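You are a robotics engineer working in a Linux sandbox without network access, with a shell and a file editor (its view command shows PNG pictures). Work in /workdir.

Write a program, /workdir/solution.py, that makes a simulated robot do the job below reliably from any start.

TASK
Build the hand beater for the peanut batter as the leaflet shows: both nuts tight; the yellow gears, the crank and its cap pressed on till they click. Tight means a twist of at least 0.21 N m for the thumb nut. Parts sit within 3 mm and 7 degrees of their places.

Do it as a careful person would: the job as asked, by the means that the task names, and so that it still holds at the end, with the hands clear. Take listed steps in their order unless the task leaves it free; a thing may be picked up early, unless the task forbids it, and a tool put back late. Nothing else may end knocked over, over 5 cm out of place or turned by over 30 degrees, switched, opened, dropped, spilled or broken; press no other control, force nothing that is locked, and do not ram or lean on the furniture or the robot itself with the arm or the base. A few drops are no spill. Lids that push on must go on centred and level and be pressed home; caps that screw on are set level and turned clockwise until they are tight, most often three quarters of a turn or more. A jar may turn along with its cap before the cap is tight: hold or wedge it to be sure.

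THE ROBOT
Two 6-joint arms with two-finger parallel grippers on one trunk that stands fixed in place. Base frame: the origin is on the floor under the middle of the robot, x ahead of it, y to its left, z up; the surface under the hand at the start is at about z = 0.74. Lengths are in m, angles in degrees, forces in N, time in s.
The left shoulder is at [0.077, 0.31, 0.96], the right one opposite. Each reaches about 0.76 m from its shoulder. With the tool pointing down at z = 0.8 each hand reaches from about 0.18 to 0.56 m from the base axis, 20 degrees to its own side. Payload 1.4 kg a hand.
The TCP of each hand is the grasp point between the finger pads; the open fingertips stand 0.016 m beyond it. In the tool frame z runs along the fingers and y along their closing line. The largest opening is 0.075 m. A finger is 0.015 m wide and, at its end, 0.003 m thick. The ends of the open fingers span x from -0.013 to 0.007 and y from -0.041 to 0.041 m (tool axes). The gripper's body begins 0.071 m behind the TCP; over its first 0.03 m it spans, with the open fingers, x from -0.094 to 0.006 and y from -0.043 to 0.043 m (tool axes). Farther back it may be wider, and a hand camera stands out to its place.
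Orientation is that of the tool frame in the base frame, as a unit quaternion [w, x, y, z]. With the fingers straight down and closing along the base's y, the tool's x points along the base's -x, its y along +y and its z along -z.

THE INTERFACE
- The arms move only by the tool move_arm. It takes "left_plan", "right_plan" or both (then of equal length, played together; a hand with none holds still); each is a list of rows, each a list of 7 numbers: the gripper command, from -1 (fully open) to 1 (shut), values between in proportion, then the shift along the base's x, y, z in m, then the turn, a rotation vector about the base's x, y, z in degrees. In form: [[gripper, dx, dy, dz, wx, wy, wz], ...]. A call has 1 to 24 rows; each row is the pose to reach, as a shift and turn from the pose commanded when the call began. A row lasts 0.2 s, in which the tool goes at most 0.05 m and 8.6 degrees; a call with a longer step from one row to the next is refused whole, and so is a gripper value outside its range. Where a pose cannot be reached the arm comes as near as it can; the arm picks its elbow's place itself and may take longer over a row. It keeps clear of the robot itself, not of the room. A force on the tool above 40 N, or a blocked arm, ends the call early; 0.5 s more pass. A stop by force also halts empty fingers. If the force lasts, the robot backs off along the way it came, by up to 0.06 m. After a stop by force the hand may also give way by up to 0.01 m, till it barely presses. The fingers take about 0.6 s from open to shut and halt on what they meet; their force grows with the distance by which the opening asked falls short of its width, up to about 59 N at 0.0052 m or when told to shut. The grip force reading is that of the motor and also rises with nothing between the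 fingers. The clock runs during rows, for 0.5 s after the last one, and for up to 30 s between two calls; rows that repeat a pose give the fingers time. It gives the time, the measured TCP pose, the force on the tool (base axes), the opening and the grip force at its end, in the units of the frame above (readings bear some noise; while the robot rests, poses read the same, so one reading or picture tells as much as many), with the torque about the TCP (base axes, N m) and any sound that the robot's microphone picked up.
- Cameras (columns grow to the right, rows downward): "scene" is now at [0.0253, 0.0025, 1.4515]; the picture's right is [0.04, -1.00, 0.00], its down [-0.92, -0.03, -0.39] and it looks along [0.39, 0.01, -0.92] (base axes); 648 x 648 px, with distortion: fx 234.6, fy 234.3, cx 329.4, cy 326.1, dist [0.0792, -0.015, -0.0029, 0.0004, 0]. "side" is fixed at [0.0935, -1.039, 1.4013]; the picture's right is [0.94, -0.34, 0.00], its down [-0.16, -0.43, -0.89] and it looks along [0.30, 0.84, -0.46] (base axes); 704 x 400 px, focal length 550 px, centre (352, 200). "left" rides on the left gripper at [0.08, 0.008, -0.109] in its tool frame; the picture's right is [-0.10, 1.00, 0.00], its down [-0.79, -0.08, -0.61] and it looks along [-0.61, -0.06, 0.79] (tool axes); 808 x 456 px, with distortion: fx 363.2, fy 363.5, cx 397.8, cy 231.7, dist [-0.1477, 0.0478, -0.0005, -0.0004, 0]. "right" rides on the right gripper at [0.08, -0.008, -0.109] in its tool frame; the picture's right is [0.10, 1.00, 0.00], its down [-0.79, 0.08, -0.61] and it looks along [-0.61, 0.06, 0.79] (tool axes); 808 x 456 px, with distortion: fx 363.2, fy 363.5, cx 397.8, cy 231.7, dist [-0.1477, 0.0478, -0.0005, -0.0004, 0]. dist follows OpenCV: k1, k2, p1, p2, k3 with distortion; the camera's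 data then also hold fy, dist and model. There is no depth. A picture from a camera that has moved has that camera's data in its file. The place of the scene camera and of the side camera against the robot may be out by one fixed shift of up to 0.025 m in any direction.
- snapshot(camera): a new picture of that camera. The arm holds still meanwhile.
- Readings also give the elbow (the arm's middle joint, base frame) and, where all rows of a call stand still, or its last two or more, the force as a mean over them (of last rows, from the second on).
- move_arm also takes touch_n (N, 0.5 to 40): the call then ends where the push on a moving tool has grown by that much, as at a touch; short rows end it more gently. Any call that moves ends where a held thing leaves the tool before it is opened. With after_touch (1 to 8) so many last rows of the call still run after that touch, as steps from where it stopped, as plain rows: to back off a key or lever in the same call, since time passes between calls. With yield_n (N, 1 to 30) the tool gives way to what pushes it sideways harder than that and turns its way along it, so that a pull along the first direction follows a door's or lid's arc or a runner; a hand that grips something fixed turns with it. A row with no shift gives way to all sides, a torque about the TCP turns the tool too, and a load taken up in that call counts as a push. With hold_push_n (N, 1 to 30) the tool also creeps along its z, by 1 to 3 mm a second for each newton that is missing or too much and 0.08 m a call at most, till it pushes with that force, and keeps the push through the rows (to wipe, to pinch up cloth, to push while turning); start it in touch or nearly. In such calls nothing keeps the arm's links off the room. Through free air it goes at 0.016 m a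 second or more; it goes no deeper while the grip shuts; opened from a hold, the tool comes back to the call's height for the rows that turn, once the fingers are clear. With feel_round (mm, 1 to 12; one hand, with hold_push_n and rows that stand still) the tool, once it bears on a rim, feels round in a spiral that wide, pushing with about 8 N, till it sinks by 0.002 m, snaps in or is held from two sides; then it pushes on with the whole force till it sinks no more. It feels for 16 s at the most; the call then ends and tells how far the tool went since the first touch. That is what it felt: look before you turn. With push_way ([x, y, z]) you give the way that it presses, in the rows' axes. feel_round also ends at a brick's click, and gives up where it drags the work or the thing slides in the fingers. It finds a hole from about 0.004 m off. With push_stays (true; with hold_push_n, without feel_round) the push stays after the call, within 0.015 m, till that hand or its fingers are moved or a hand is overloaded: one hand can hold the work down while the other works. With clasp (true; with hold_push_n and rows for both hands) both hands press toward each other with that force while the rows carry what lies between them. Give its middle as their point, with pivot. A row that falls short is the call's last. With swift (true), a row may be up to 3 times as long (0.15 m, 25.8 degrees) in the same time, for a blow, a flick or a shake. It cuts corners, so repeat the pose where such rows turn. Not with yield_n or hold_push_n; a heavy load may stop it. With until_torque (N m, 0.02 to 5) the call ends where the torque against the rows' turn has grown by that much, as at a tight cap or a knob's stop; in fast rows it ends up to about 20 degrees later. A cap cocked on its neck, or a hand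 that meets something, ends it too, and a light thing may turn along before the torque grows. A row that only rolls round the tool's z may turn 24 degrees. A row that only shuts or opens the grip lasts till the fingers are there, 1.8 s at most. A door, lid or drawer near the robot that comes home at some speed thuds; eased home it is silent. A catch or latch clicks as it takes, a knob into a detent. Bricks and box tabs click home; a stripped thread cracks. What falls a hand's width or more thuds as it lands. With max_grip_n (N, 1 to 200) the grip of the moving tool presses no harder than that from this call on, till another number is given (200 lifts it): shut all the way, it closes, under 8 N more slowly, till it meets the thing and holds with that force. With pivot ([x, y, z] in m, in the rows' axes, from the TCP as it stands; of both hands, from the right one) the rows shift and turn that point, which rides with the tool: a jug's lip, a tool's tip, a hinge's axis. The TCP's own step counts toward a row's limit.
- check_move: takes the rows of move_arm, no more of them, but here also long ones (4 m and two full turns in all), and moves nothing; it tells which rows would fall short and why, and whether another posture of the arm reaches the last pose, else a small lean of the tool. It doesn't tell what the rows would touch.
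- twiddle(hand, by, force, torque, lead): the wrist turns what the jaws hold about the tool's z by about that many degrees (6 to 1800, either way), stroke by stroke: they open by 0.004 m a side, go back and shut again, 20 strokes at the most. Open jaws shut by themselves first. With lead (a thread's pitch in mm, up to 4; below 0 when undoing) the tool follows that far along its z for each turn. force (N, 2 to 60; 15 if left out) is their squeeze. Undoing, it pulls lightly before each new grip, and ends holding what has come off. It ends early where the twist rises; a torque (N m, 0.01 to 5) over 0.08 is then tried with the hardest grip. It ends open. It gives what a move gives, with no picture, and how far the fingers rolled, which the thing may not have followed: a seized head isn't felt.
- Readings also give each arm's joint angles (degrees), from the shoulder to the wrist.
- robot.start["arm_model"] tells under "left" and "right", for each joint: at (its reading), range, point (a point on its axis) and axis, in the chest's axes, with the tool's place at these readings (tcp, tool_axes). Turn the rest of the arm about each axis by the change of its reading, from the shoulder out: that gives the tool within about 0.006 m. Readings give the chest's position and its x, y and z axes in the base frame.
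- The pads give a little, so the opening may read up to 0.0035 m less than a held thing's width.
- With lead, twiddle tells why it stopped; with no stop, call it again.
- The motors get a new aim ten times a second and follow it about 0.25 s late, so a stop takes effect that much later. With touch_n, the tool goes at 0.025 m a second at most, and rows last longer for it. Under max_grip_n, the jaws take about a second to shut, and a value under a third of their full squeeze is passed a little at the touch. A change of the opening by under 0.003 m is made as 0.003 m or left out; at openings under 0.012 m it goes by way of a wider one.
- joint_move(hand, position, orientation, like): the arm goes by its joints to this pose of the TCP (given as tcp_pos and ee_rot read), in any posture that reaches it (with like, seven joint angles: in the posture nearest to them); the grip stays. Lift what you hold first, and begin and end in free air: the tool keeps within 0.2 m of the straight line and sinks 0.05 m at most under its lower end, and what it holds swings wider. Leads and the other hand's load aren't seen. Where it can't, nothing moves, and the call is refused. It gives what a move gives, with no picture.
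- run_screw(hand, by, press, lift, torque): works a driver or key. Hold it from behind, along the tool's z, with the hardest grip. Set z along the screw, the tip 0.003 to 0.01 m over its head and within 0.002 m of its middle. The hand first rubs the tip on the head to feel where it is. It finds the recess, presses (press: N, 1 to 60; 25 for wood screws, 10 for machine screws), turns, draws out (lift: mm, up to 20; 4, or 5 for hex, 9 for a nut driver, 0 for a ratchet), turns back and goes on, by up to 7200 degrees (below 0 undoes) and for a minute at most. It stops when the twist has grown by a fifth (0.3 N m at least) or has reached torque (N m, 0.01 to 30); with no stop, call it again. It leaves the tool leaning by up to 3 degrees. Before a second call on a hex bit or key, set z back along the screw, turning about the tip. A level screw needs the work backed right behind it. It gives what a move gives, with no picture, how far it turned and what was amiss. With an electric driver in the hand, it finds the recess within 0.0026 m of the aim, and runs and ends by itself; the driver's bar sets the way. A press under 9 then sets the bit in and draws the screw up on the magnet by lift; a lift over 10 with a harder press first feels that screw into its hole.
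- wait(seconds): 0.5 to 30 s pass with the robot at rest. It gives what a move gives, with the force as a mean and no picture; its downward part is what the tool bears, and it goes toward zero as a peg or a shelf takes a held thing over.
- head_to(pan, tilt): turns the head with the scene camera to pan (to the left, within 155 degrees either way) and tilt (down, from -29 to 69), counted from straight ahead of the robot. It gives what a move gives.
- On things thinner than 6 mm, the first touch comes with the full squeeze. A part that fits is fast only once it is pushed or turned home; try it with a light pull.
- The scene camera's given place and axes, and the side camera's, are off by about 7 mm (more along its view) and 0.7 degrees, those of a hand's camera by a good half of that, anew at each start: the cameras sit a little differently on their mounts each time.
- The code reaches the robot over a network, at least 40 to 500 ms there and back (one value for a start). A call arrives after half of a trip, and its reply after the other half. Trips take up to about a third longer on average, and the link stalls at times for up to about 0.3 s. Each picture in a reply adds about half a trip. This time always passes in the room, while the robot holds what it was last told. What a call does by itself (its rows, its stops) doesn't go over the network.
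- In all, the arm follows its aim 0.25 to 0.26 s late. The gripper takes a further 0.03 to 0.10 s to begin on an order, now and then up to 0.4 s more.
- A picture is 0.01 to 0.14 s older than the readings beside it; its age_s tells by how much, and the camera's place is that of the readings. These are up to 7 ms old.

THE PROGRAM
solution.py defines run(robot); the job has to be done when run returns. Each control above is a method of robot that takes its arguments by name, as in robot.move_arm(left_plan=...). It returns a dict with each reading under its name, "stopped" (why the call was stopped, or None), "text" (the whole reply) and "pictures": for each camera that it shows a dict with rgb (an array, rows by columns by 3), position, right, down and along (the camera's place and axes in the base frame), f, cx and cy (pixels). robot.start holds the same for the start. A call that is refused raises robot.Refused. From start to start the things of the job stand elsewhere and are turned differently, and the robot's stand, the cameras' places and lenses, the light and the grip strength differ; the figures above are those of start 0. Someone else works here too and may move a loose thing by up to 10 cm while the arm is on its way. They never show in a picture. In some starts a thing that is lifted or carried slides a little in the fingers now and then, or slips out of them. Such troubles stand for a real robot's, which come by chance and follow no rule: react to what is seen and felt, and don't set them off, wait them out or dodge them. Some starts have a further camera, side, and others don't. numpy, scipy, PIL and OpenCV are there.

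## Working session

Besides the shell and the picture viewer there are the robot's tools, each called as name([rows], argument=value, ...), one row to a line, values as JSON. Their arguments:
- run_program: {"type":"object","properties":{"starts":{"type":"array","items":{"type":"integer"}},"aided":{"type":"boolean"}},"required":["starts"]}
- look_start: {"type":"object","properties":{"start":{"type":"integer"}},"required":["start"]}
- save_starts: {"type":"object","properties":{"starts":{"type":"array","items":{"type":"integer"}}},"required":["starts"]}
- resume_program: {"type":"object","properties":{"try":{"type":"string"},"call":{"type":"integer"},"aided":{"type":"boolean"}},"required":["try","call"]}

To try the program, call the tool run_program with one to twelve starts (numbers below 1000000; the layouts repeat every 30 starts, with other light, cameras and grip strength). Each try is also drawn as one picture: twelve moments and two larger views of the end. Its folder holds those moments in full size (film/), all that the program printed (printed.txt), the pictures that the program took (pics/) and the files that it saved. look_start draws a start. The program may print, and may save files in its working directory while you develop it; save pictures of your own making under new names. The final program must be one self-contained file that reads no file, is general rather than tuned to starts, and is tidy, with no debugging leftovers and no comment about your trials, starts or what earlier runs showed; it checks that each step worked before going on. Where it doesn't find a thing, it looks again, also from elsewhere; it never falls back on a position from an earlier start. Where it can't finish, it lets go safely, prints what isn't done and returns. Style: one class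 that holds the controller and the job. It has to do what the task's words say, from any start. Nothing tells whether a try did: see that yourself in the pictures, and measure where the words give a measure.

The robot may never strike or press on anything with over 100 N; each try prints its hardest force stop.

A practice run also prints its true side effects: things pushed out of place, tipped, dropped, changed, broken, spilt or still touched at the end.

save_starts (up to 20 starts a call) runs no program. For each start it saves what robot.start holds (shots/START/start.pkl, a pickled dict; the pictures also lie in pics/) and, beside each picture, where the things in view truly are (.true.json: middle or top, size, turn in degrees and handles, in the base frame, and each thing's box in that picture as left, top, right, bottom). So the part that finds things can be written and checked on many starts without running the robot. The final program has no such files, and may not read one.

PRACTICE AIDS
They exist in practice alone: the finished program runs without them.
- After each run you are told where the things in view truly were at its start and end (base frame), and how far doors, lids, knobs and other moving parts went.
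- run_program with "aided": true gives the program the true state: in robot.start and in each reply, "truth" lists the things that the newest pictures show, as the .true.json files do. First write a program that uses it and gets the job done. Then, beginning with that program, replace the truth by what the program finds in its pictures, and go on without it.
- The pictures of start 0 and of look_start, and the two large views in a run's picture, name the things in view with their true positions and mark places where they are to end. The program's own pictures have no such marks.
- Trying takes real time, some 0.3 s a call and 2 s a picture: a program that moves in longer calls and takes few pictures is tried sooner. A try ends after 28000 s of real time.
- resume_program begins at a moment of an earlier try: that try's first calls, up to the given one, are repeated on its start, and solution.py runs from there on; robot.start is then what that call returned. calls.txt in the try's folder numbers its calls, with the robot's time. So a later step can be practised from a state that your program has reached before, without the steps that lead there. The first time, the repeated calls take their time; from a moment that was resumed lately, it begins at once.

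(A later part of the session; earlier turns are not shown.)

```bash
cd /workdir; ls; ls src dev runs; wc -l src/* dev/*.py; cat src/a_math.py src/b_solids.py
```

```text
dev
lay.py
pics
runs
shots
solution.py
src
start0
v
dev:
__pycache__
ba.py
base.py
col.py
dims.json
eng.py
err.py
err2.py
fing.pkl
fing.py
kin.py
mo.py
mont.py
reach.py
scn.pkl
scn.py
shapes.py
t1.py
t2.py
t3.py

runs:
003_start0
004_start0
005_start0
005_start3

src:
a_math.py
b_solids.py
c_vision.py
   68 src/a_math.py
   95 src/b_solids.py
  132 src/c_vision.py
   45 dev/ba.py
   31 dev/base.py
   13 dev/col.py
   10 dev/eng.py
   13 dev/err.py
   20 dev/err2.py
   62 dev/fing.py
   41 dev/kin.py
    3 dev/mo.py
   19 dev/mont.py
   13 dev/reach.py
   52 dev/scn.py
   33 dev/shapes.py
   16 dev/t1.py
   13 dev/t2.py
   12 dev/t3.py
  691 total
from types import SimpleNamespace as Rec

import cv2
import numpy as np
from scipy.spatial import ConvexHull
from scipy.spatial.transform import Rotation

MM, DEG = 1e-3, np.pi / 180
UP = np.array([0.0, 0.0, 1.0])
norm = np.linalg.norm
inv = np.linalg.inv


# ---------------------------------------------------------------- poses (4 x 4 matrices)

def rot(vector):
    return cv2.Rodrigues(np.array(vector, float))[0]


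def rotvec(matrix):
    return Rotation.from_matrix(matrix[:3, :3]).as_rotvec()


def pose(place=(0, 0, 0), turn=None):
    matrix = np.eye(4)
    matrix[:3, 3] = place
    if turn is not None:
        matrix[:3, :3] = turn
    return matrix


def level(place, yaw=0.0):
    return pose(place, rot(UP * yaw))


def yaw_of(matrix):
    return np.arctan2(matrix[1, 0] - matrix[0, 1], matrix[0, 0] + matrix[1, 1])


def tilt_of(matrix):
    return np.arccos(np.clip(matrix[2, 2], -1, 1))


def wrap(angle, period=2 * np.pi):
    return (angle + period / 2) % period - period / 2


def apply(matrix, points):
    return np.asarray(points) @ matrix[:3, :3].T + matrix[:3, 3]


def shifted(matrix, shift):
    return pose(matrix[:3, 3] + shift, matrix[:3, :3])


def nudged(matrix, step):
    """The pose shifted by step[:3] and turned about its own origin by step[3:]."""
    return pose(matrix[:3, 3] + step[:3], rot(step[3:]) @ matrix[:3, :3])


def gap(goal, matrix):
    """The step that nudges a pose to the goal."""
    return np.r_[goal[:3, 3] - matrix[:3, 3], rotvec(goal[:3, :3] @ matrix[:3, :3].T)]


def tool_pose(place, heading, lean, roll=0.0):
    """Fingers down, then leant so that they point forward along the heading."""
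    return pose(place, rot(UP * heading) @ rot([roll, 0, 0]) @ rot([0, np.pi - lean, 0]))


# ---------------------------------------------------------------- convex solids (drawn in mm)

def lathe(profile, x=0.0, y=0.0, sides=32):
    angle = np.arange(sides) * 2 * np.pi / sides
    return np.vstack([np.c_[x + r * np.cos(angle), y + r * np.sin(angle), np.full(sides, z)]
                      for r, z in profile])


def rod(radius, low, high, x=0.0, y=0.0, sides=32):
    return lathe([(radius, low), (radius, high)], x, y, sides)


def prism(corners, low, high):
    return np.array([(x, y, z) for z in (low, high) for x, y in corners], float)


def box(x0, x1, y0, y1, low, high):
    return prism([(x0, y0), (x1, y0), (x1, y1), (x0, y1)], low, high)


def slab(half_x, half_y, high, radius):
    """A box on the origin with all its edges rounded."""
    ball = lathe([(radius * np.cos(a), radius * np.sin(a)) for a in np.radians([0, 30, 60, 89])], sides=12)
    corner = ball[np.all(ball[:, :2] > -1e-6, 1)] + np.array([half_x, half_y, high / 2]) - radius
    return np.vstack([corner * sign for sign in box(-1, 1, -1, 1, -1, 1)]) + UP * high / 2


def around(points, count):
    return [points @ rot(UP * 2 * np.pi * k / count).T for k in range(count)]


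def teeth(count, flank, low, high):
    return around(prism([(r, side * w) for r, w in flank for side in (-1, 1)], low, high), count)


def solid(paint, points, *holes):
    """The hull of the points less the holes, with its planes and points strewn along its edges."""
    points = np.asarray(points, float) * MM
    hull = ConvexHull(points)
    face = np.repeat(np.arange(len(hull.simplices)), 3)
    other = hull.neighbors.ravel()
    ends = np.stack([np.roll(hull.simplices, k, axis=1).ravel() for k in (1, 2)], 1)
    bend = np.sum(hull.equations[face, :3] * hull.equations[other, :3], 1)
    real = np.flatnonzero((face < other) & (bend < 0.99999))
    centre = (points.min(0) + points.max(0)) / 2
    radius = norm(points - centre, axis=1).max()
    span = points[ends[:, 1]] - points[ends[:, 0]]
    counts = np.ceil(norm(span[real], axis=1) / np.clip(radius / 30, MM, 4 * MM)).astype(int)
    edge, count = np.repeat(real, counts), np.repeat(counts, counts)
    share = (np.arange(len(edge)) - np.repeat(np.cumsum(counts) - counts, counts) + 0.5) / count
    distinct = np.unique(np.round(hull.equations, 5) + 0.0, axis=0, return_index=True)[1]
    return Rec(paint=paint, corners=points, centre=centre, radius=radius, planes=hull.equations[distinct],
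               ends=ends[edge], share=share,  # DEV
               spots=points[ends[edge, 0]] + share[:, None] * span[edge], runs=span[edge] / count[:, None],
               sides=np.stack([hull.equations[face[edge]], hull.equations[other[edge]]]),
               crease=bend[edge] < 0.55, lot=np.arange(len(edge)) * 0.618034 % 1,
               holes=[solid(paint, hole) for hole in holes])


def passage(piece, eye, rays):
    """Where rays enter and leave a hull, and through which of its planes."""
    rate = rays @ piece.planes[:, :3].T
    rate[rate == 0] = 1e-12
    reach = -(piece.planes[:, :3] @ eye + piece.planes[:, 3]) / rate
    into, out = np.where(rate < 0, reach, -np.inf), np.where(rate > 0, reach, np.inf)
    first, last, rows = into.argmax(1), out.argmin(1), np.arange(len(rays))
    return into[rows, first], out[rows, last], first, last


def cast(placed, eye, rays):
    """What unit rays from the eye meet first among (solids, pose) pairs."""
    hit = Rec(depth=np.full(len(rays), 9.0), owner=np.full(len(rays), -1),
              paint=np.full(len(rays), ANY), normal=np.zeros((len(rays), 3)))
    for number, (pieces, matrix) in enumerate(placed):
        origin, ways = apply(inv(matrix), eye), rays @ matrix[:3, :3]
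        for piece in pieces:
            toward = piece.centre - origin
            clear = toward @ toward - piece.radius ** 2
            near = np.flatnonzero(ways @ toward > (np.sqrt(clear) if clear > 0 else -9))
            if not len(near):
                continue
            enter, leave, plane, _ = passage(piece, origin, ways[near])
            met = (enter < leave) & (enter > 0) & (enter < hit.depth[near])
            near, enter, leave, normal = near[met], enter[met], leave[met], piece.planes[plane[met], :3]
            for hole in piece.holes if len(near) else ():
                begin, end, _, plane = passage(hole, origin, ways[near])
                inside = (begin < enter + 1e-6) & (end > enter)
                enter[inside], normal[inside] = end[inside], -hole.planes[plane[inside], :3]
            met = (enter < leave - 1e-6) & (enter < hit.depth[near])
            near = near[met]
            hit.depth[near], hit.owner[near], hit.paint[near] = enter[met], number, piece.paint
            hit.normal[near] = normal[met] @ matrix[:3, :3].T
    return hit
```

```bash
cd /workdir; cat src/c_vision.py dev/eng.py dev/shapes.py; cat dev/dims.json
```

```text
# ---------------------------------------------------------------- pictures

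def project(view, camera, points):
    local = (points - camera[:3, 3]) @ camera[:3, :3]
    x, y = (local[..., k] / np.maximum(local[..., 2], 1e-3) for k in (0, 1))
    k1, k2, p1, p2, k3 = view.dist
    r2 = np.minimum(x * x + y * y, 3.0)
    gain = 1 + r2 * (k1 + r2 * (k2 + r2 * k3))
    bent = np.stack([x * gain + 2 * p1 * x * y + p2 * (r2 + 2 * x * x),
                     y * gain + 2 * p2 * x * y + p1 * (r2 + 2 * y * y)], -1)
    return np.where(local[..., 2:] > 0.02, bent * view.lens.diagonal()[:2] + view.lens[:2, 2], -1e3)


def rays_through(view, camera, pixels):
    flat = cv2.undistortPointsIter(np.array(pixels, float).reshape(-1, 1, 2), view.lens, view.dist,
                                   None, None, (cv2.TERM_CRITERIA_COUNT, 20, 0))[:, 0]
    rays = np.c_[flat, np.ones(len(flat))] @ camera[:3, :3].T
    return rays / norm(rays, axis=1, keepdims=True)


def inside(view, pixels, margin):
    return np.all((pixels > margin) & (pixels < np.array(view.rgb.shape[1::-1]) - 1 - margin), -1)


def sample(image, pixels):
    return cv2.remap(image, pixels.astype(np.float32), None, cv2.INTER_LINEAR,
                     borderMode=cv2.BORDER_REPLICATE)


def ramp(value, zero, one):
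    return np.clip((value - zero) / (one - zero), 0, 1)


def likeness(rgb):
    """For each paint, from 0 to 1, how well each colour suits it."""
    r, g, b = (rgb[..., k].astype(np.float32) + 6 for k in range(3))
    top = np.maximum(np.maximum(r, g), b)
    vivid = 1 - np.minimum(np.minimum(r, g), b) / top
    warm = ramp(g / r, 0.56, 0.66) * ramp(g / r, 1.02, 0.94)
    suits = {RED: ramp(g / r, 0.68, 0.54) * ramp(b / g, 0.5, 0.68),
             YELLOW: warm * ramp(b / g, 0.58, 0.44),
             BLUE: ramp(r / b, 0.72, 0.55) * ramp(g / b, 0.92, 0.8),
             BLACK: ramp(top, 135, 100) * ramp(vivid, 0.5, 0.3),
             WHITE: ramp(top, 90, 130) * ramp(vivid, 0.36, 0.24),
             WOOD: warm * ramp(b / g, 0.36, 0.5) * ramp(b / g, 0.95, 0.85) * ramp(top, 45, 75),
             TEAL: ramp(g / r, 1.02, 1.1) * ramp(g / b, 0.8, 0.9)}
    suits[GRIPPER] = suits[BLACK]
    return np.stack([suits.get(paint, np.ones_like(r)) for paint in range(ANY + 1)])


def make_view(picture):
    rgb = np.asarray(picture["rgb"])
    lens = np.array([[picture["f"], 0, picture["cx"]],
                     [0, picture.get("fy", picture["f"]), picture["cy"]], [0, 0, 1]])
    lens[:2, 2] -= 0.5
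    u, _, vt = np.linalg.svd(np.array([picture["right"], picture["down"], picture["along"]]).T)
    smooth = cv2.GaussianBlur(rgb.astype(np.float32), (0, 0), 0.6)
    return Rec(rgb=rgb, smooth=smooth, lens=lens, dist=np.array(picture.get("dist", np.zeros(5)), float),
               told=pose(picture["position"], u @ vt), suits=likeness(smooth))


def outline(view, camera, placed, wanted, spacing=3.0):
    """Points on those edges of the wanted things that should show in the view."""
    eye, found = camera[:3, 3], []
    tags = []  # DEV
    for number in wanted:
        pieces, matrix = placed[number]
        origin = np.r_[apply(inv(matrix), eye), 1]
        for piece in pieces:
            if piece.paint == VAGUE:
                continue
            for part in [piece] + piece.holes:
                a, b = part.sides @ origin > 0
                shows = (a != b) | (a & part.crease) if part is piece else part.crease
                found.append(np.c_[apply(matrix, part.spots[shows]), part.runs[shows] @ matrix[:3, :3].T,
                                   part.lot[shows], np.full(shows.sum(), number)])
                tags.append(getattr(part, "base", 0) + np.flatnonzero(shows))  # DEV
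    found = np.vstack(found)
    pixel = project(view, camera, found[:, :3])
    along = project(view, camera, found[:, :3] + found[:, 3:6]) - pixel
    length = norm(along, axis=1)
    keep = inside(view, pixel, 4) & (found[:, 6] * spacing < length)
    point, owner, pixel, along = found[keep, :3], found[keep, 7].astype(int), pixel[keep], along[keep]
    across = along[:, ::-1] * [1, -1] / length[keep, None]
    slope = np.stack([np.sum((project(view, camera, point + 1e-5 * axis) - pixel) * across, 1) / 1e-5
                      for axis in np.eye(3)], 1)
    aside = 1.5 * slope / np.sum(slope ** 2, 1, keepdims=True)
    rays = np.vstack([point - aside, point + aside, point]) - eye
    distance = norm(rays, axis=1)
    hit = cast(placed, eye, rays / distance[:, None])
    before, paint = (distance - hit.depth).reshape(3, -1), hit.paint.reshape(3, -1)[:2]
    normal, foreign = hit.normal.reshape(3, -1, 3), hit.owner.reshape(3, -1) != owner
    marked = (paint[0] != paint[1]) | (np.sum(normal[0] * normal[1], 1) < 0.7)
    marked &= ~np.all((paint == GRIPPER) | (paint == VAGUE), 0)
    shows = marked & (before[2] < 0.4 * MM) & ~np.any(foreign & (before > 6 * MM), 0)
    return Rec(point=point[shows], owner=owner[shows], pixel=pixel[shows], across=across[shows],
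               tag=np.concatenate(tags)[keep][shows],  # DEV
               slope=slope[shows], paint=paint[:, shows])


def find_edges(view, line, reach, count=4):
    """Adds to an outline the best picture edges across each point: their offsets and merits."""
    steps = np.arange(-reach - 3.0, reach + 4.0)
    along = line.across[:, None, ::-1] * [1, -1]
    pixels = line.pixel[:, None] + steps[:, None] * line.across[:, None]
    one, middle, two = (sample(view.smooth, pixels + side * along) for side in (-1, 0, 1))
    colour = (one + middle + two) / 3
    tones = np.array([[0.33, 0.34, 0.33], [0.6, -0.6, 0], [0.3, 0.3, -0.6]], np.float32).T
    change = norm((colour[:, 3:-1] - colour[:, 1:-3]) @ tones, axis=2)
    askew = norm((two - one)[:, 3:-3] @ tones, axis=2)
    lower, peak, upper = change[:, :-2], change[:, 1:-1], change[:, 2:]
    suits, rows = likeness(colour), np.arange(len(colour))
    merit = peak ** 2 / (peak ** 2 + 3 * askew ** 2 + 30) * peak / (peak + 15) * (peak > lower) * (peak >= upper)
    for paint, own, far in ((line.paint[0], np.s_[:, 1:-5], np.s_[:, 5:-1]),
                            (line.paint[1], np.s_[:, 5:-1], np.s_[:, 1:-5])):
        suit = suits[paint, rows]
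        ends = ((line.paint[0] != line.paint[1]) & (paint <= GRIPPER))[:, None]
        merit = merit * (0.25 + 0.75 * suit[own]) * (1 - 0.6 * ends * suit[far])
    best = rows[:, None], np.argsort(-merit, 1)[:, :count]
    fine = (upper - lower)[best] / np.maximum(2 * (2 * peak - lower - upper)[best], 1e-6)
    line.offset, line.merit = steps[3:-3][best[1]] + np.clip(fine, -0.5, 0.5), merit[best]
    return line


def match(line, moved, blur):
    """The offset that each outline point asks for, once moved so far, and the trust in it."""
    odds = line.merit * np.exp(-0.5 * ((line.offset - moved[:, None]) / np.reshape(blur, (-1, 1))) ** 2)
    total = odds.sum(1) * ((line.paint[0] != line.paint[1]) | (blur < 1.1))
    sharp = odds ** 2 + 1e-30
    return np.sum(sharp * line.offset, 1) / sharp.sum(1), total / (total + 0.15)
RED, YELLOW, BLUE, BLACK, GRIPPER, WHITE, WOOD, TEAL, METAL, VAGUE, ANY = range(11)
for _f in ('a_math','b_solids','c_vision'): exec(compile(open(f'/workdir/src/{_f}.py').read(),f'/workdir/src/{_f}.py','exec'))
def readpose(r,h):
    q=r[h+'_ee_rot']; return pose(r[h+'_tcp_pos'],Rotation.from_quat([q[1],q[2],q[3],q[0]]).as_matrix())
def draw(view,line,sc=2,trust=None,flip=True):
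    im=cv2.resize(view.rgb,None,fx=sc,fy=sc,interpolation=cv2.INTER_CUBIC)
    for i,p in enumerate(line.pixel):
        c=(0,255,0) if trust is None or trust[i]>.4 else (255,0,255)
        cv2.circle(im,tuple(int(v) for v in np.round(((p+.5)*sc-.5)*16)),14,c,-1,cv2.LINE_AA,4)
    return im[::-1,::-1].copy() if flip else im
# parametrised shapes for measuring
from eng import *
import json,os
D=dict(prr=2.,pz=10.,px=80.,pr=4.,ptr=2.8,ptc=1.5,ro=56.,ri=52.,rz=5.,plx=100.,ply=70.,ptop=137.,
 bw_r=62.,bw_r1=61.,bw_z1=16.,bw_r2=57.,bw_z2=6.,bw_r0=47.,bw_t=1.,
 sl_r=9.,sl_i=5.,dk_t=8.,dk_hr=5.,dk_hx=80.,dk_wr=15.,dk_wx=37.5,dk_pr=4.,dk_ptr=2.5,dk_l=94.,dk_w=26.,
 wh_r=18.5,wh_z0=64.,wh_z1=74.,wh_pr=3.8,wh_ptr=2.8,
 y_root=11.,y_tip=16.6,y_w0=1.8,y_w1=1.55,y_w2=.6,y_z=10.,y_hr=8.,
 b_lr=14.,b_z0=10.,b_z1=20.,b_root=19.,b_tip=24.4,b_w0=2.,b_w1=1.6,b_w2=.7,b_sr=7.,b_sz=49.,b_pr=4.,b_ptr=3.,
 br_z=32.,br_lr=9.,br_lx=80.,br_hr=5.,br_cr=8.,br_l=92.,br_w=14.,
 n_r=14.,n_w=1.3,n_z=4.,n_cr=8.,n_hr=4.,
 c_hr=10.,c_hz=16.,c_pr=4.,c_pz=23.,c_w=8.,c_t=4.,c_z0=0.,c_kx=48.,c_k0=6.5,c_k1=9.,c_kz1=24.,c_k2=9.,c_kz2=33.,c_k3=6.,c_end=56.,
 cp_r=10.5,cp_z=11.,cp_r1=6.,cp_z1=13.3,
 t_w=5.,t_l=140.,t_d=160.,rk_x0=10.,rk_x1=125.,rk_y0=85.,rk_y1=135.,rk_t=8.,rk_w=8.)
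if os.path.exists('/workdir/dev/dims.json'): D.update(json.load(open('/workdir/dev/dims.json')))
def shapes(D):
    d=Rec(**D)
    tray=[(WOOD,box(-d.t_l,d.t_l,-d.t_d,d.t_d,0,18),box(-d.t_l+d.t_w,d.t_l-d.t_w,-d.t_d+d.t_w,d.t_d-d.t_w,8,18))]
    return {
 'beater stand':[(RED,slab(d.plx,d.ply,d.pz,d.prr)),(RED,rod(d.ro,d.pz,d.pz+d.rz,sides=64),lathe([(d.ri-d.rz,d.pz),(d.ri,d.pz+d.rz)],sides=64))]+[(METAL,lathe([(d.pr,d.pz),(d.pr,d.ptop-d.ptc),(d.ptr,d.ptop)],s*d.px)) for s in(-1,1)],
 'beater bowl':[(METAL,lathe([(d.bw_r0,0),(d.bw_r2,d.bw_z2),(d.bw_r1,d.bw_z1),(d.bw_r,60)],sides=64),lathe([(d.bw_r0-1,1.5),(d.bw_r1-1,d.bw_z1),(d.bw_r-d.bw_t,60)],sides=64))],
 'spacer sleeve':[(BLACK,rod(d.sl_r,0,66),rod(d.sl_i,0,66))],
 'gear deck':[(WHITE,box(-d.dk_l,d.dk_l,-d.dk_w,d.dk_w,0,d.dk_t),*[rod(r,0,d.dk_t,s*x) for s in(-1,1) for r,x in((d.dk_hr,d.dk_hx),(d.dk_wr,d.dk_wx))]),(METAL,lathe([(d.dk_pr,d.dk_t),(d.dk_pr,24.5),(d.dk_ptr,26)]))],
 'beater whisk':[(WHITE,rod(d.wh_r,d.wh_z0,d.wh_z1)),(METAL,lathe([(d.wh_pr,d.wh_z1),(d.wh_pr,85),(d.wh_ptr,86)])),(VAGUE,lathe([(7,0),(14,14),(11,28),(3,44)],sides=12))],
 'small gear':[(YELLOW,rod(d.y_root,0,d.y_z)),(YELLOW,rod(d.y_hr,d.y_z,20))]+[(YELLOW,t) for t in teeth(12,[(d.y_root-.5,d.y_w0),(14.3,d.y_w1),(d.y_tip,d.y_w2)],0,d.y_z)],
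 'large gear':[(BLUE,rod(d.b_lr,0,d.b_z0)),(BLUE,rod(d.b_root,d.b_z0,d.b_z1)),(BLUE,lathe([(d.b_sr,d.b_z1),(d.b_sr,d.b_sz-1),(d.b_sr-1,d.b_sz)])),(METAL,lathe([(d.b_pr,d.b_sz),(d.b_pr,60),(d.b_ptr,61)]))]+[(BLUE,t) for t in teeth(18,[(d.b_root-.5,d.b_w0),(22,d.b_w1),(d.b_tip,d.b_w2)],d.b_z0,d.b_z1)],
 'gear bridge':[(RED,box(-d.br_l,d.br_l,-d.br_w,d.br_w,d.br_z,38),rod(d.br_cr,d.br_z,38),*[rod(d.br_hr,d.br_z,38,s*d.br_lx) for s in(-1,1)])]+[(RED,rod(d.br_lr,0,d.br_z,s*d.br_lx),rod(d.br_hr,0,d.br_z,s*d.br_lx)) for s in(-1,1)],
 'thumb nut':[(BLACK,np.vstack(teeth(8,[(d.n_r,d.n_w)],d.n_z,14)),rod(d.n_hr,d.n_z,14)),(METAL,rod(d.n_cr,0,d.n_z))],
 'beater crank':[(METAL,rod(d.c_hr,0,d.c_hz)),(METAL,rod(d.c_pr,d.c_hz,d.c_pz)),(METAL,prism([(5,-d.c_w),(5,d.c_w),(d.c_end-3,d.c_w),(d.c_end-3,-d.c_w),(d.c_end,d.c_w-3),(d.c_end,3-d.c_w)],d.c_z0,d.c_t)),(BLACK,lathe([(d.c_k0,d.c_t),(d.c_k1,d.c_kz1),(d.c_k2,d.c_kz2),(d.c_k3,38)],d.c_kx))],
 'hub cap':[(RED,lathe([(d.cp_r,0),(d.cp_r,d.cp_z),(d.cp_r1,d.cp_z1),(1,14)]))],
 'gear tray':tray,
 'whisk tray':tray+[(WOOD,box(d.rk_x0,d.rk_x1,d.rk_y0,d.rk_y1,76-d.rk_t,76)),(WOOD,box(d.rk_x0,d.rk_x0+d.rk_w,d.rk_y0,d.rk_y1,8,76-d.rk_t)),(WOOD,box(d.rk_x1-d.rk_w,d.rk_x1,d.rk_y0,d.rk_y1,8,76-d.rk_t))],
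 'table':[(TEAL,box(320,800,-550,550,700,740))]}
{"prr": 3.7454098535428706, "pz": 12.472062758708544, "px": 80, "pr": 3.9373222220111823, "ptr": 2.9483765664912784, "ptc": 2.577296080267388, "ro": 60.30260626145667, "ri": 54.01320542122019, "rz": 5.1141968904682695, "plx": 99.6874671436442, "ply": 69.57983520605981, "ptop": 136.79480862826122, "bw_r": 61.718386803885025, "bw_r1": 60.69483645352903, "bw_z1": 32.75595986290917, "bw_r2": 56.36748764120729, "bw_z2": 11.878698656204387, "bw_r0": 44.70010828758432, "bw_t": 1, "sl_r": 8.77997429376887, "sl_i": 4.526096340006317, "dk_t": 7.448046211684598, "dk_hr": 4.533678588101798, "dk_hx": 79.86736256547266, "dk_wr": 15.730655899100151, "dk_wx": 37.524943263142724, "dk_pr": 3.9170679791739067, "dk_ptr": 2.5, "dk_l": 93.83939009153328, "dk_w": 25.788841998152428, "wh_r": 18.53626054331564, "wh_z0": 64.62900632393271, "wh_z1": 73.96079709452229, "wh_pr": 3.8300590896226194, "wh_ptr": 2.8, "y_root": 11.5, "y_tip": 17.052940674210266, "y_w0": 1.7248848453150125, "y_w1": 1.6083416700727946, "y_w2": 0.6099013293318628, "y_z": 10.092394861033332, "y_hr": 7.800058740740445, "b_lr": 12.509757082815069, "b_z0": 10.619366145339981, "b_z1": 20.393337543354093, "b_root": 19.204616926032973, "b_tip": 24.456400154460297, "b_w0": 1.8511870276933173, "b_w1": 1.6174672912974362, "b_w2": 0.6783231122601782, "b_sr": 6.841000142256673, "b_sz": 49.00089195539991, "b_pr": 3.845953642605448, "b_ptr": 2.6614470285395804, "br_z": 32.68553516471229, "br_lr": 10.481617658499172, "br_lx": 79.75840933725242, "br_hr": 4.594704126445039, "br_cr": 7.657076026921574, "br_l": 91.52110720610897, "br_w": 14.060249872257472, "n_r": 13.545209060702291, "n_w": 1.3, "n_z": 4.053498374284675, "n_cr": 8, "n_hr": 3.9467749196705797, "c_hr": 10.265052245628581, "c_hz":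 17.669471181903578, "c_pr": 4.311403318363555, "c_pz": 25.266809021646097, "c_w": 5.812862381629924, "c_t": 5.545614550378429, "c_z0": 0, "c_kx": 47.932806668451235, "c_k0": 5.946036622039849, "c_k1": 8.74276128734623, "c_kz1": 22.897832124288072, "c_k2": 8.708088084420607, "c_kz2": 33.6776690659077, "c_k3": 5.197961242334935, "c_end": 55.46572162147459, "cp_r": 10.2350947212139, "cp_z": 11.39321113332009, "cp_r1": 8.342276402318076, "cp_z1": 12.802330831667831, "t_w": 4.656096700359668, "t_l": 137.92572803128084, "t_d": 158.1634366587983, "rk_x0": 5.644576541755031, "rk_x1": 124.68694649018698, "rk_y0": 87.26925527667079, "rk_y1": 136.98672609125592, "rk_t": 7.355369676783003, "rk_w": 7.715149733728621}
```

```bash
cd /workdir; cat dev/kin.py dev/base.py dev/fing.py dev/err2.py dev/err.py; cat solution.py; cat lay.py
```

```text
import numpy as np, cv2
def rv2R(w): return cv2.Rodrigues(np.asarray(w,float))[0]
def R2rv(R):
    from scipy.spatial.transform import Rotation as Rot
    return Rot.from_matrix(R).as_rotvec()
def q2R(q):
    from scipy.spatial.transform import Rotation as Rot
    return Rot.from_quat([q[1],q[2],q[3],q[0]]).as_matrix()
def Rz(a): return rv2R([0,0,np.radians(a)])
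def Ry(a): return rv2R([0,np.radians(a),0])
def Rx(a): return rv2R([np.radians(a),0,0])
DOWN=np.diag([-1.,1,-1])
def ori(yaw=0,lean=0,roll=0): return Rz(yaw)@Ry(-lean)@Rx(roll)@DOWN
J=[0,1,3,4,5,6]
class Kin:
    def __init__(s,start,h):
        m=start['arm_model'][h]; c=np.array(start['chest position'])
        s.at=np.radians(m['at'])[J]; s.rng=np.radians(m['range'])[J]
        s.pt=np.array(m['point'])[J]+c; s.ax=np.array(m['axis'])[J]; s.ax/=np.linalg.norm(s.ax,axis=1)[:,None]
        s.p0=np.array(m['tcp'])+c; R=np.array(m['tool_axes']).T; u,_,v=np.linalg.svd(R); s.R0=u@v
    def fk(s,q,jac=False):
        R=np.eye(3); t=np.zeros(3); A=[];P=[]
        for i in range(6):
            A.append(R@s.ax[i]);P.append(R@s.pt[i]+t)
            Q=rv2R(s.ax[i]*(q[i]-s.at[i])); t=t+R@(s.pt[i]-Q@s.pt[i]); R=R@Q
        p=R@s.p0+t; R=R@s.R0
        if jac:
            A=np.array(A);P=np.array(P)
            return p,R,np.vstack([np.cross(A,p-P).T,A.T]),P
        return p,R
    def ik(s,p,R,q0=None):
        q=s.at.copy() if q0 is None else q0.copy()
        for _ in range(60):
            a,B,Jm,_P=s.fk(q,True); e=np.r_[p-a,0.2*R2rv(R@B.T)]; Jm[3:]*=0.2
            if np.linalg.norm(e)<1e-5: break
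            d=np.linalg.solve(Jm.T@Jm+1e-5*np.eye(6),Jm.T@e); d*=min(1,0.4/np.abs(d).max())
            q=np.clip(q+d,s.rng[:,0],s.rng[:,1])
        return q,np.linalg.norm(e)
    def margin(s,p,R):
        q,e=s.ik(np.array(p,float),R)
        return -1 if e>1e-3 else np.degrees(min((q-s.rng[:,0]).min(),(s.rng[:,1]-q).min()))
import numpy as np, time, pickle
from kin import *
class Bot:
    def __init__(s,robot):
        s.robot=robot; s.r=robot.start; s.log=[]
        import os
        st=robot.start if 'arm_model' in robot.start else pickle.load(open('/workdir/shots/0/start.pkl','rb'))
        s.K={h:Kin(st,h) for h in('left','right')}
        s.g={h:(-1 if s.r[h+'_finger_force']<3 else 1) for h in s.K}
    def pose(s,h): return np.array(s.r[h+'_tcp_pos']),q2R(s.r[h+'_ee_rot'])
    def call(s,name,**kw):
        r=getattr(s.robot,name)(**kw)
        if 'clock' in r: s.r=r
        s.log.append((name,kw,{**s.r,'pictures':r['pictures'],'truth':r.get('truth')}))
        return r
    def show(s,h,tag=''):
        r=s.r
        extra={k:v for k,v in r.items() if not k.startswith(('left_','right_','chest','head','truth','pictures','text','clock','arm_model')) and 'joints allow' not in k and v is not None}
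        print(len(s.log),tag,h,'t',r['clock'],r[h+'_tcp_pos'],'F',r[h+'_ft_force'],'T',r[h+'_ft_torque'],'o',r[h+'_opening'],r[h+'_finger_force'],extra)
    def rel(s,h,d,w=(0,0,0),n=None,hold=0,**kw):
        d=np.array(d,float);w=np.array(w,float)
        n=n or int(max(np.linalg.norm(d)/0.03,np.linalg.norm(w)/7))+1
        rows=[[float(v) for v in(s.g[h],*(d*min(k,n)/n),*(w*min(k,n)/n))] for k in range(1,n+1+hold)]
        return s.call('move_arm',**{h+'_plan':rows},**kw)
    def go(s,h,p,R,**kw):
        p=np.array(p,float)
        if s.K[h].margin(p,R)<1: print('UNREACH',h,p); return None
        p0,R0=s.pose(h)
        return s.rel(h,p-p0,np.degrees(R2rv(R@R0.T)),**kw)
    def snap(s,h): return s.call('snapshot',camera=h)['pictures'][h]
    def save(s): pickle.dump([('start',{},s.robot.start)]+s.log,open('log.pkl','wb'))
import sys; sys.path.insert(0,'dev')
from mont import *; from ba import *
np.set_printoptions(precision=2,suppress=True,linewidth=200)
F=dict(zt=13.5,xf=5.7,xb=-6.,t0=3.2,zk=-7.,xbk=-24.,tk=5.6,ik=0.3,zm=-35.,xbm=-50.,im=3.,zs=-53.,ts=23.3,is_=4.2,zb=-65.,xbb=-76.,zp=-70.,py=14.,pz=-65.,qy=14.,rz=-80.,rx=-88.,ry=42.)
def sh(F):
    d=Rec(**F); o={}
    def sec(z,xb,xf,i,t): return [(x,y,z) for x in(xb,xf) for y in(i,t)]
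    knee=sec(d.zk,d.xbk,d.xf,d.ik,d.tk)
    a=np.array(sec(d.zt,d.xb,d.xf,0,d.t0)+knee)
    b=np.array(knee+[(d.xbm,d.im,d.zm),(d.xf,d.ts,d.zs)]+sec(d.zb,d.xbb,d.xf,d.is_,d.ts))
    for h,m in(('right',[1,1,1]),('left',[1,-1,1])):
        o['a'+h]=[(GRIPPER,a*m),(GRIPPER,b*m),(VAGUE,box(-94,-45,-42,24,-72,-55)*m)]
        o['b'+h]=[(GRIPPER,a*[1,-1,1]*m),(GRIPPER,b*[1,-1,1]*m),(GRIPPER,box(-45,d.xf,-d.ts,d.py+22,d.zp,d.zb)*m),(VAGUE,box(-45,4,4,36,-80,-70)*m),(VAGUE,box(-94,-60,-24,-4,-66,-55)*m)]
    o['body']=[(VAGUE,box(-94,6,-43,43,-100,-77)),(VAGUE,rod(30,-200,-100,-44,0,12))]
    return o
poses={};prior={};views=[]
def grip(h,o,k=None,w=1): o*=1 if h=='right' else -1; return [('a'+h,k,pose((0,o/2,0)),w),('b'+h,k,pose((0,-o/2,0)),w),('body',k,np.eye(4),0)]
for s in range(30):
    d=pickle.load(open(f'shots/{s}/start.pkl','rb'))
    for h in('left','right'):
        k=f'{h}{s}'; poses[k]=MOUNT[h]; prior[k]=(MOUNT[h],np.r_[[.0025]*3,[.3*DEG]*3])
        v=make_view(d['pictures'][h]); v.suits=None; views.append((v,k,grip(h,.075)))
side=[]
for s in(0,3):
    L=load(f'5:{s}')
    for i,(n,kw,r) in enumerate(L[:60]):
        if n!='snapshot' or kw['camera']=='scene': continue
        h=kw['camera']; o='left' if h=='right' else 'right'; v=make_view(r['pictures'][h]); v.suits=None
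        if abs(r[h+'_tcp_pos'][1])>.2: views.append((v,f'{h}{s}',grip(h,r[h+'_opening'])))
        else:
            k=f'o{s}_{i}'; poses[k]=inv(readpose(r,h))@readpose(r,o); prior[k]=(poses[k],np.r_[[.01]*3,[4*DEG]*3])
            side.append((v,f'{h}{s}',grip(h,.075)+grip(o,.075,k)))
    del L
for reach,keys in((30,[]),(25,[]),(15,[]),(10,[]),(8,list(F)),(6,list(F)),(4,list(F))):
    ls,sd=ba(sh,F,keys,poses,prior,views,reach,[reach/2,reach/2,reach/3,reach/4,max(1,reach/8),max(.7,reach/10)])
    print(np.mean([l.trust.mean() for l in ls]),{k:round(v,1) for k,v in F.items()})
for reach in(40,30,20,15,10,8,6):
    ba(sh,F,[],poses,{k:v for k,v in prior.items() if k[0]=='o'},side,reach,[reach/2,reach/2,reach/3,reach/4])
for reach in(5,4,4):
    ls,sd=ba(sh,F,list(F),poses,prior,views+side,reach,[2,1.5,1,.7,.7])
    print(np.mean([l.trust.mean() for l in ls]),{k:round(v,1) for k,v in F.items()})
E=np.array([gap(poses[f'{h}{s}'],MOUNT[h]) for h in MOUNT for s in range(30)])/np.r_[[MM]*3,[DEG]*3]
print(E[:30].mean(0),E[30:].mean(0),E.std(0),np.abs(E).max(0),sd['left5']/np.r_[[MM]*3,[DEG]*3],sd['left0']/np.r_[[MM]*3,[DEG]*3]); print(np.array([l.trust.mean() for l in ls]))
pickle.dump((F,poses),open('dev/fing.pkl','wb'))
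V=views+side; nv=len(views)
mont([draw(V[i][0],ls[i],1.5,ls[i].trust)[:600,200:1050] for i in(2,65,nv,nv+5)],2)
V2=[];pr={}
for i in range(60,88):
    v,ck,B=views[i]; B2=[]
    for j,b in enumerate(B[:2]):
        k=f'f{i}_{j}'; poses[k]=np.eye(4); pr[k]=(np.eye(4),np.array([1e-6,.003,1e-6,1e-6,1e-6,1e-6])); B2.append((b[0],k,b[2],1))
    V2.append((v,ck,B2+B[2:]))
for reach in(10,6,3): ls,sd=ba(sh,F,[],poses,pr,V2,reach,[reach/2,reach/3,reach/4])
for reach in(4,4,3,3,3): ls,sd=ba(sh,F,list(F),poses,{**prior,**pr},V2+views[:60]+side,reach,[2,1.5,1,.7,.7])
for i in range(60,74): print(views[i][2][0][2][1,3]*2e3,np.array([poses[f'f{i}_{j}'][1,3]*1e3 for j in(0,1)]),ls[i-60].trust.mean().round(2))
print({k:round(v,1) for k,v in F.items()})
E=np.array([gap(poses[f'{h}{s}'],MOUNT[h]) for h in MOUNT for s in range(30)])/np.r_[[MM]*3,[DEG]*3]
Ec=np.vstack([E[:30,:3]@MOUNT['left'][:3,:3],E[30:,:3]@MOUNT['right'][:3,:3]])
print(E[:30].mean(0),E[30:].mean(0),E.std(0),Ec.mean(0),Ec.std(0),np.abs(Ec).max(0))
pickle.dump((F,poses),open('dev/fing.pkl','wb'))
V=V2+views[:60]+side
mont([draw(V[i][0],ls[i],1.5,ls[i].trust)[:600,200:1050] for i in(30,5,nv,nv+5)],2)
import sys; sys.path.insert(0,'dev')
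from err import *
st=pickle.load(open('shots/0/start.pkl','rb'))
def feats(K,q,Rd,dq):
    p,R,Jm,P=K.fk(np.radians(q),True); A=Jm[3:].T
    cm=[(1,(P[1]+P[2])/2,1.2),(2,(P[2]+P[3])/2,1.0),(3,P[4],.45),(4,P[5],.4),(5,p+R@[-.044,0,-.09],.7)]
    tau=np.array([sum(A[j]@np.cross(c-P[j],[0,0,-9.8*m]) for l,c,m in cm if l>=j) for j in range(6)])
    tool=np.zeros((6,6)); tool[:3,:3]=R; tool[3:,3:]=R
    base=np.eye(6); base[:3,3:]=np.cross(np.eye(3),p-P[0]).T
    return dict(off=Jm*DEG,sag=(Jm*tau*DEG)[:,1:5],toolp=tool[:,:3]*MM,toolr=tool[:,3:]*DEG,basep=base[:,:3]*MM,baser=base[:,3:]*DEG,lash=Jm*np.sign(dq)*DEG,gain=Jm*np.radians(q-[25,30,80,50,90,0])*DEG)
for k,v in data.items():
    K=Kin(st,k[1]); Fs=[];Y=[]
    for j,(T,Rd,q,r,run,i) in enumerate(v):
        if j==0 or (run=='4' and i in(32,50,52)): continue
        Fs.append(feats(K,q,Rd,q-v[j-1][2])); Y.append(gap(T,Rd))
    W=np.r_[[1/(.4*MM)]*3,[1/(.1*DEG)]*3]; y=(np.array(Y)*W).ravel(); print(k)
    for use in(['off'],['off','sag'],['off','sag','toolp','toolr'],['off','sag','toolp','toolr','basep','baser'],['off','sag','toolp','toolr','lash'],['off','sag','toolp','toolr','lash','gain']):
        A=np.vstack([np.hstack([f[u] for u in use])*W[:,None] for f in Fs]); x=np.linalg.solve(A.T@A+np.eye(A.shape[1])*.3,A.T@y)
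        res=((y-A@x).reshape(-1,6)/W/U); n=np.cumsum([0]+[Fs[0][u].shape[1] for u in use])
        print('  res',res.std(0),*[f'{u}{x[n[i]:n[i+1]]}' for i,u in enumerate(use)])
import sys; sys.path.insert(0,'dev')
from mont import *; from ba import *; from kin import Kin,J
np.set_printoptions(precision=2,suppress=True,linewidth=200)
poses,meta,sd,tr=pickle.load(open('dev/scn.pkl','rb')); U=np.r_[[MM]*3,[DEG]*3]
data={}
for (run,i,h,r,told,M),t in zip(meta,tr):
    if t<.4: continue
    T=poses[f'c{run}_{i}']@inv(M); Rd=told@inv(MOUNT[h]); q=np.array(r[h+'_joint angles'])[J]
    data.setdefault((run[-1]=='3',h),[]).append((T,Rd,q,r,run,i))
if __name__=='__main__':
  for k,v in data.items():
    print(k)
    for T,Rd,q,r,run,i in v[::2]: print(run,i,q,gap(T,Rd)/U,'tool',gap(inv(Rd)@T,np.eye(4))/U)
import sys; sys.path.insert(0,'/workdir/dev')
from base import *
def run(robot):
    b=Bot(robot); rng=np.random.default_rng(1)
    def v(h,p,y,l,r=0,cam=None):
        if b.go(h,p,ori(y,l,r)): b.snap(cam or h)
    R='right';L='left'
    S=[t for t in robot.start['truth'] if t['name']=='beater stand'][0]['centre']
    b.go(R,(0.35,-0.35,0.97),ori(0,20)); b.go(L,(0.35,0.4,0.97),ori(0,20)); b.snap('scene')
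    for h,o,sg in((R,L,-1),(L,R,1)):
        b.go(h,(0.42,sg*0.06,1.08),ori(-sg*90,50))
        for p,y,l in(((0.42,-sg*0.05,1.0),0,30),((0.42,-sg*0.04,1.0),sg*45,30),((0.42,-sg*0.05,1.0),sg*90,40),((0.42,-sg*0.10,1.0),-sg*30,30)):
            v(o,p,y,l,cam=h)
        v(o,(0.47,-sg*0.17,1.0),0,40,cam=h)
        b.go(o,(0.45,-sg*0.35,0.97),ori(0,20))
        b.go(h,(0.5,sg*0.35,1.05),ori(0,65))
        for g in(-1,-0.5,0,0.5,0.8,1,-1):
            b.g[h]=g; b.rel(h,(0,0,0),hold=2); b.snap(h)
        b.go(h,(0.45,sg*0.35,0.97),ori(0,20))
    for h,sg in((R,-1),(L,1)):
        n=0
        while n<22:
            y=-sg*rng.uniform(-10,70); l=rng.uniform(5,40); back=rng.uniform(0.0,0.12)
            p=np.array([S[0]-back*np.cos(np.radians(y)),S[1]-back*np.sin(np.radians(y))+rng.uniform(-.05,.05),rng.uniform(0.925,0.95)])
            r=rng.uniform(-8,8)
            if b.K[h].margin(p,ori(y,l,r))<12: continue
            v(h,p,y,l,r); n+=1
        v(h,(S[0]-0.03,S[1]+sg*0.04,0.925),-sg*30,32)
        for ax in range(3):
            for st in [1]*5+[-1]*10+[1]*5:
                b.rel(h,np.eye(3)[ax]*st*0.001); b.snap(h)
        b.go(h,(0.40,sg*0.35,0.97),ori(0,20))
    b.save()
import json,glob,pickle,numpy as np
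def things(s):
    out=[]
    for f in glob.glob(f'shots/{s}/pics/*.true.json'):
        for t in json.load(open(f))['things']:
            if not any(o['name']==t['name'] and np.allclose(o['centre'],t['centre']) for o in out): out.append(t)
    return out
if __name__=='__main__':
  for s in range(30):
    T=things(s); d=pickle.load(open(f'shots/{s}/start.pkl','rb'))
    print(s,len(T),d['left_tcp_pos'],d['right_tcp_pos'],d['head pan, tilt'],d['chest position'],list(d['pictures']))
    for t in sorted(T,key=lambda t:t['name']):
        if s in(1,2) or t['name'] in('beater stand','gear tray','beater bowl') or t['name'] not in [q['name'] for q in things(0)]: print('    ',t['name'],t['centre'],t['size'],t['yaw'],t['foot_top_z'])
```

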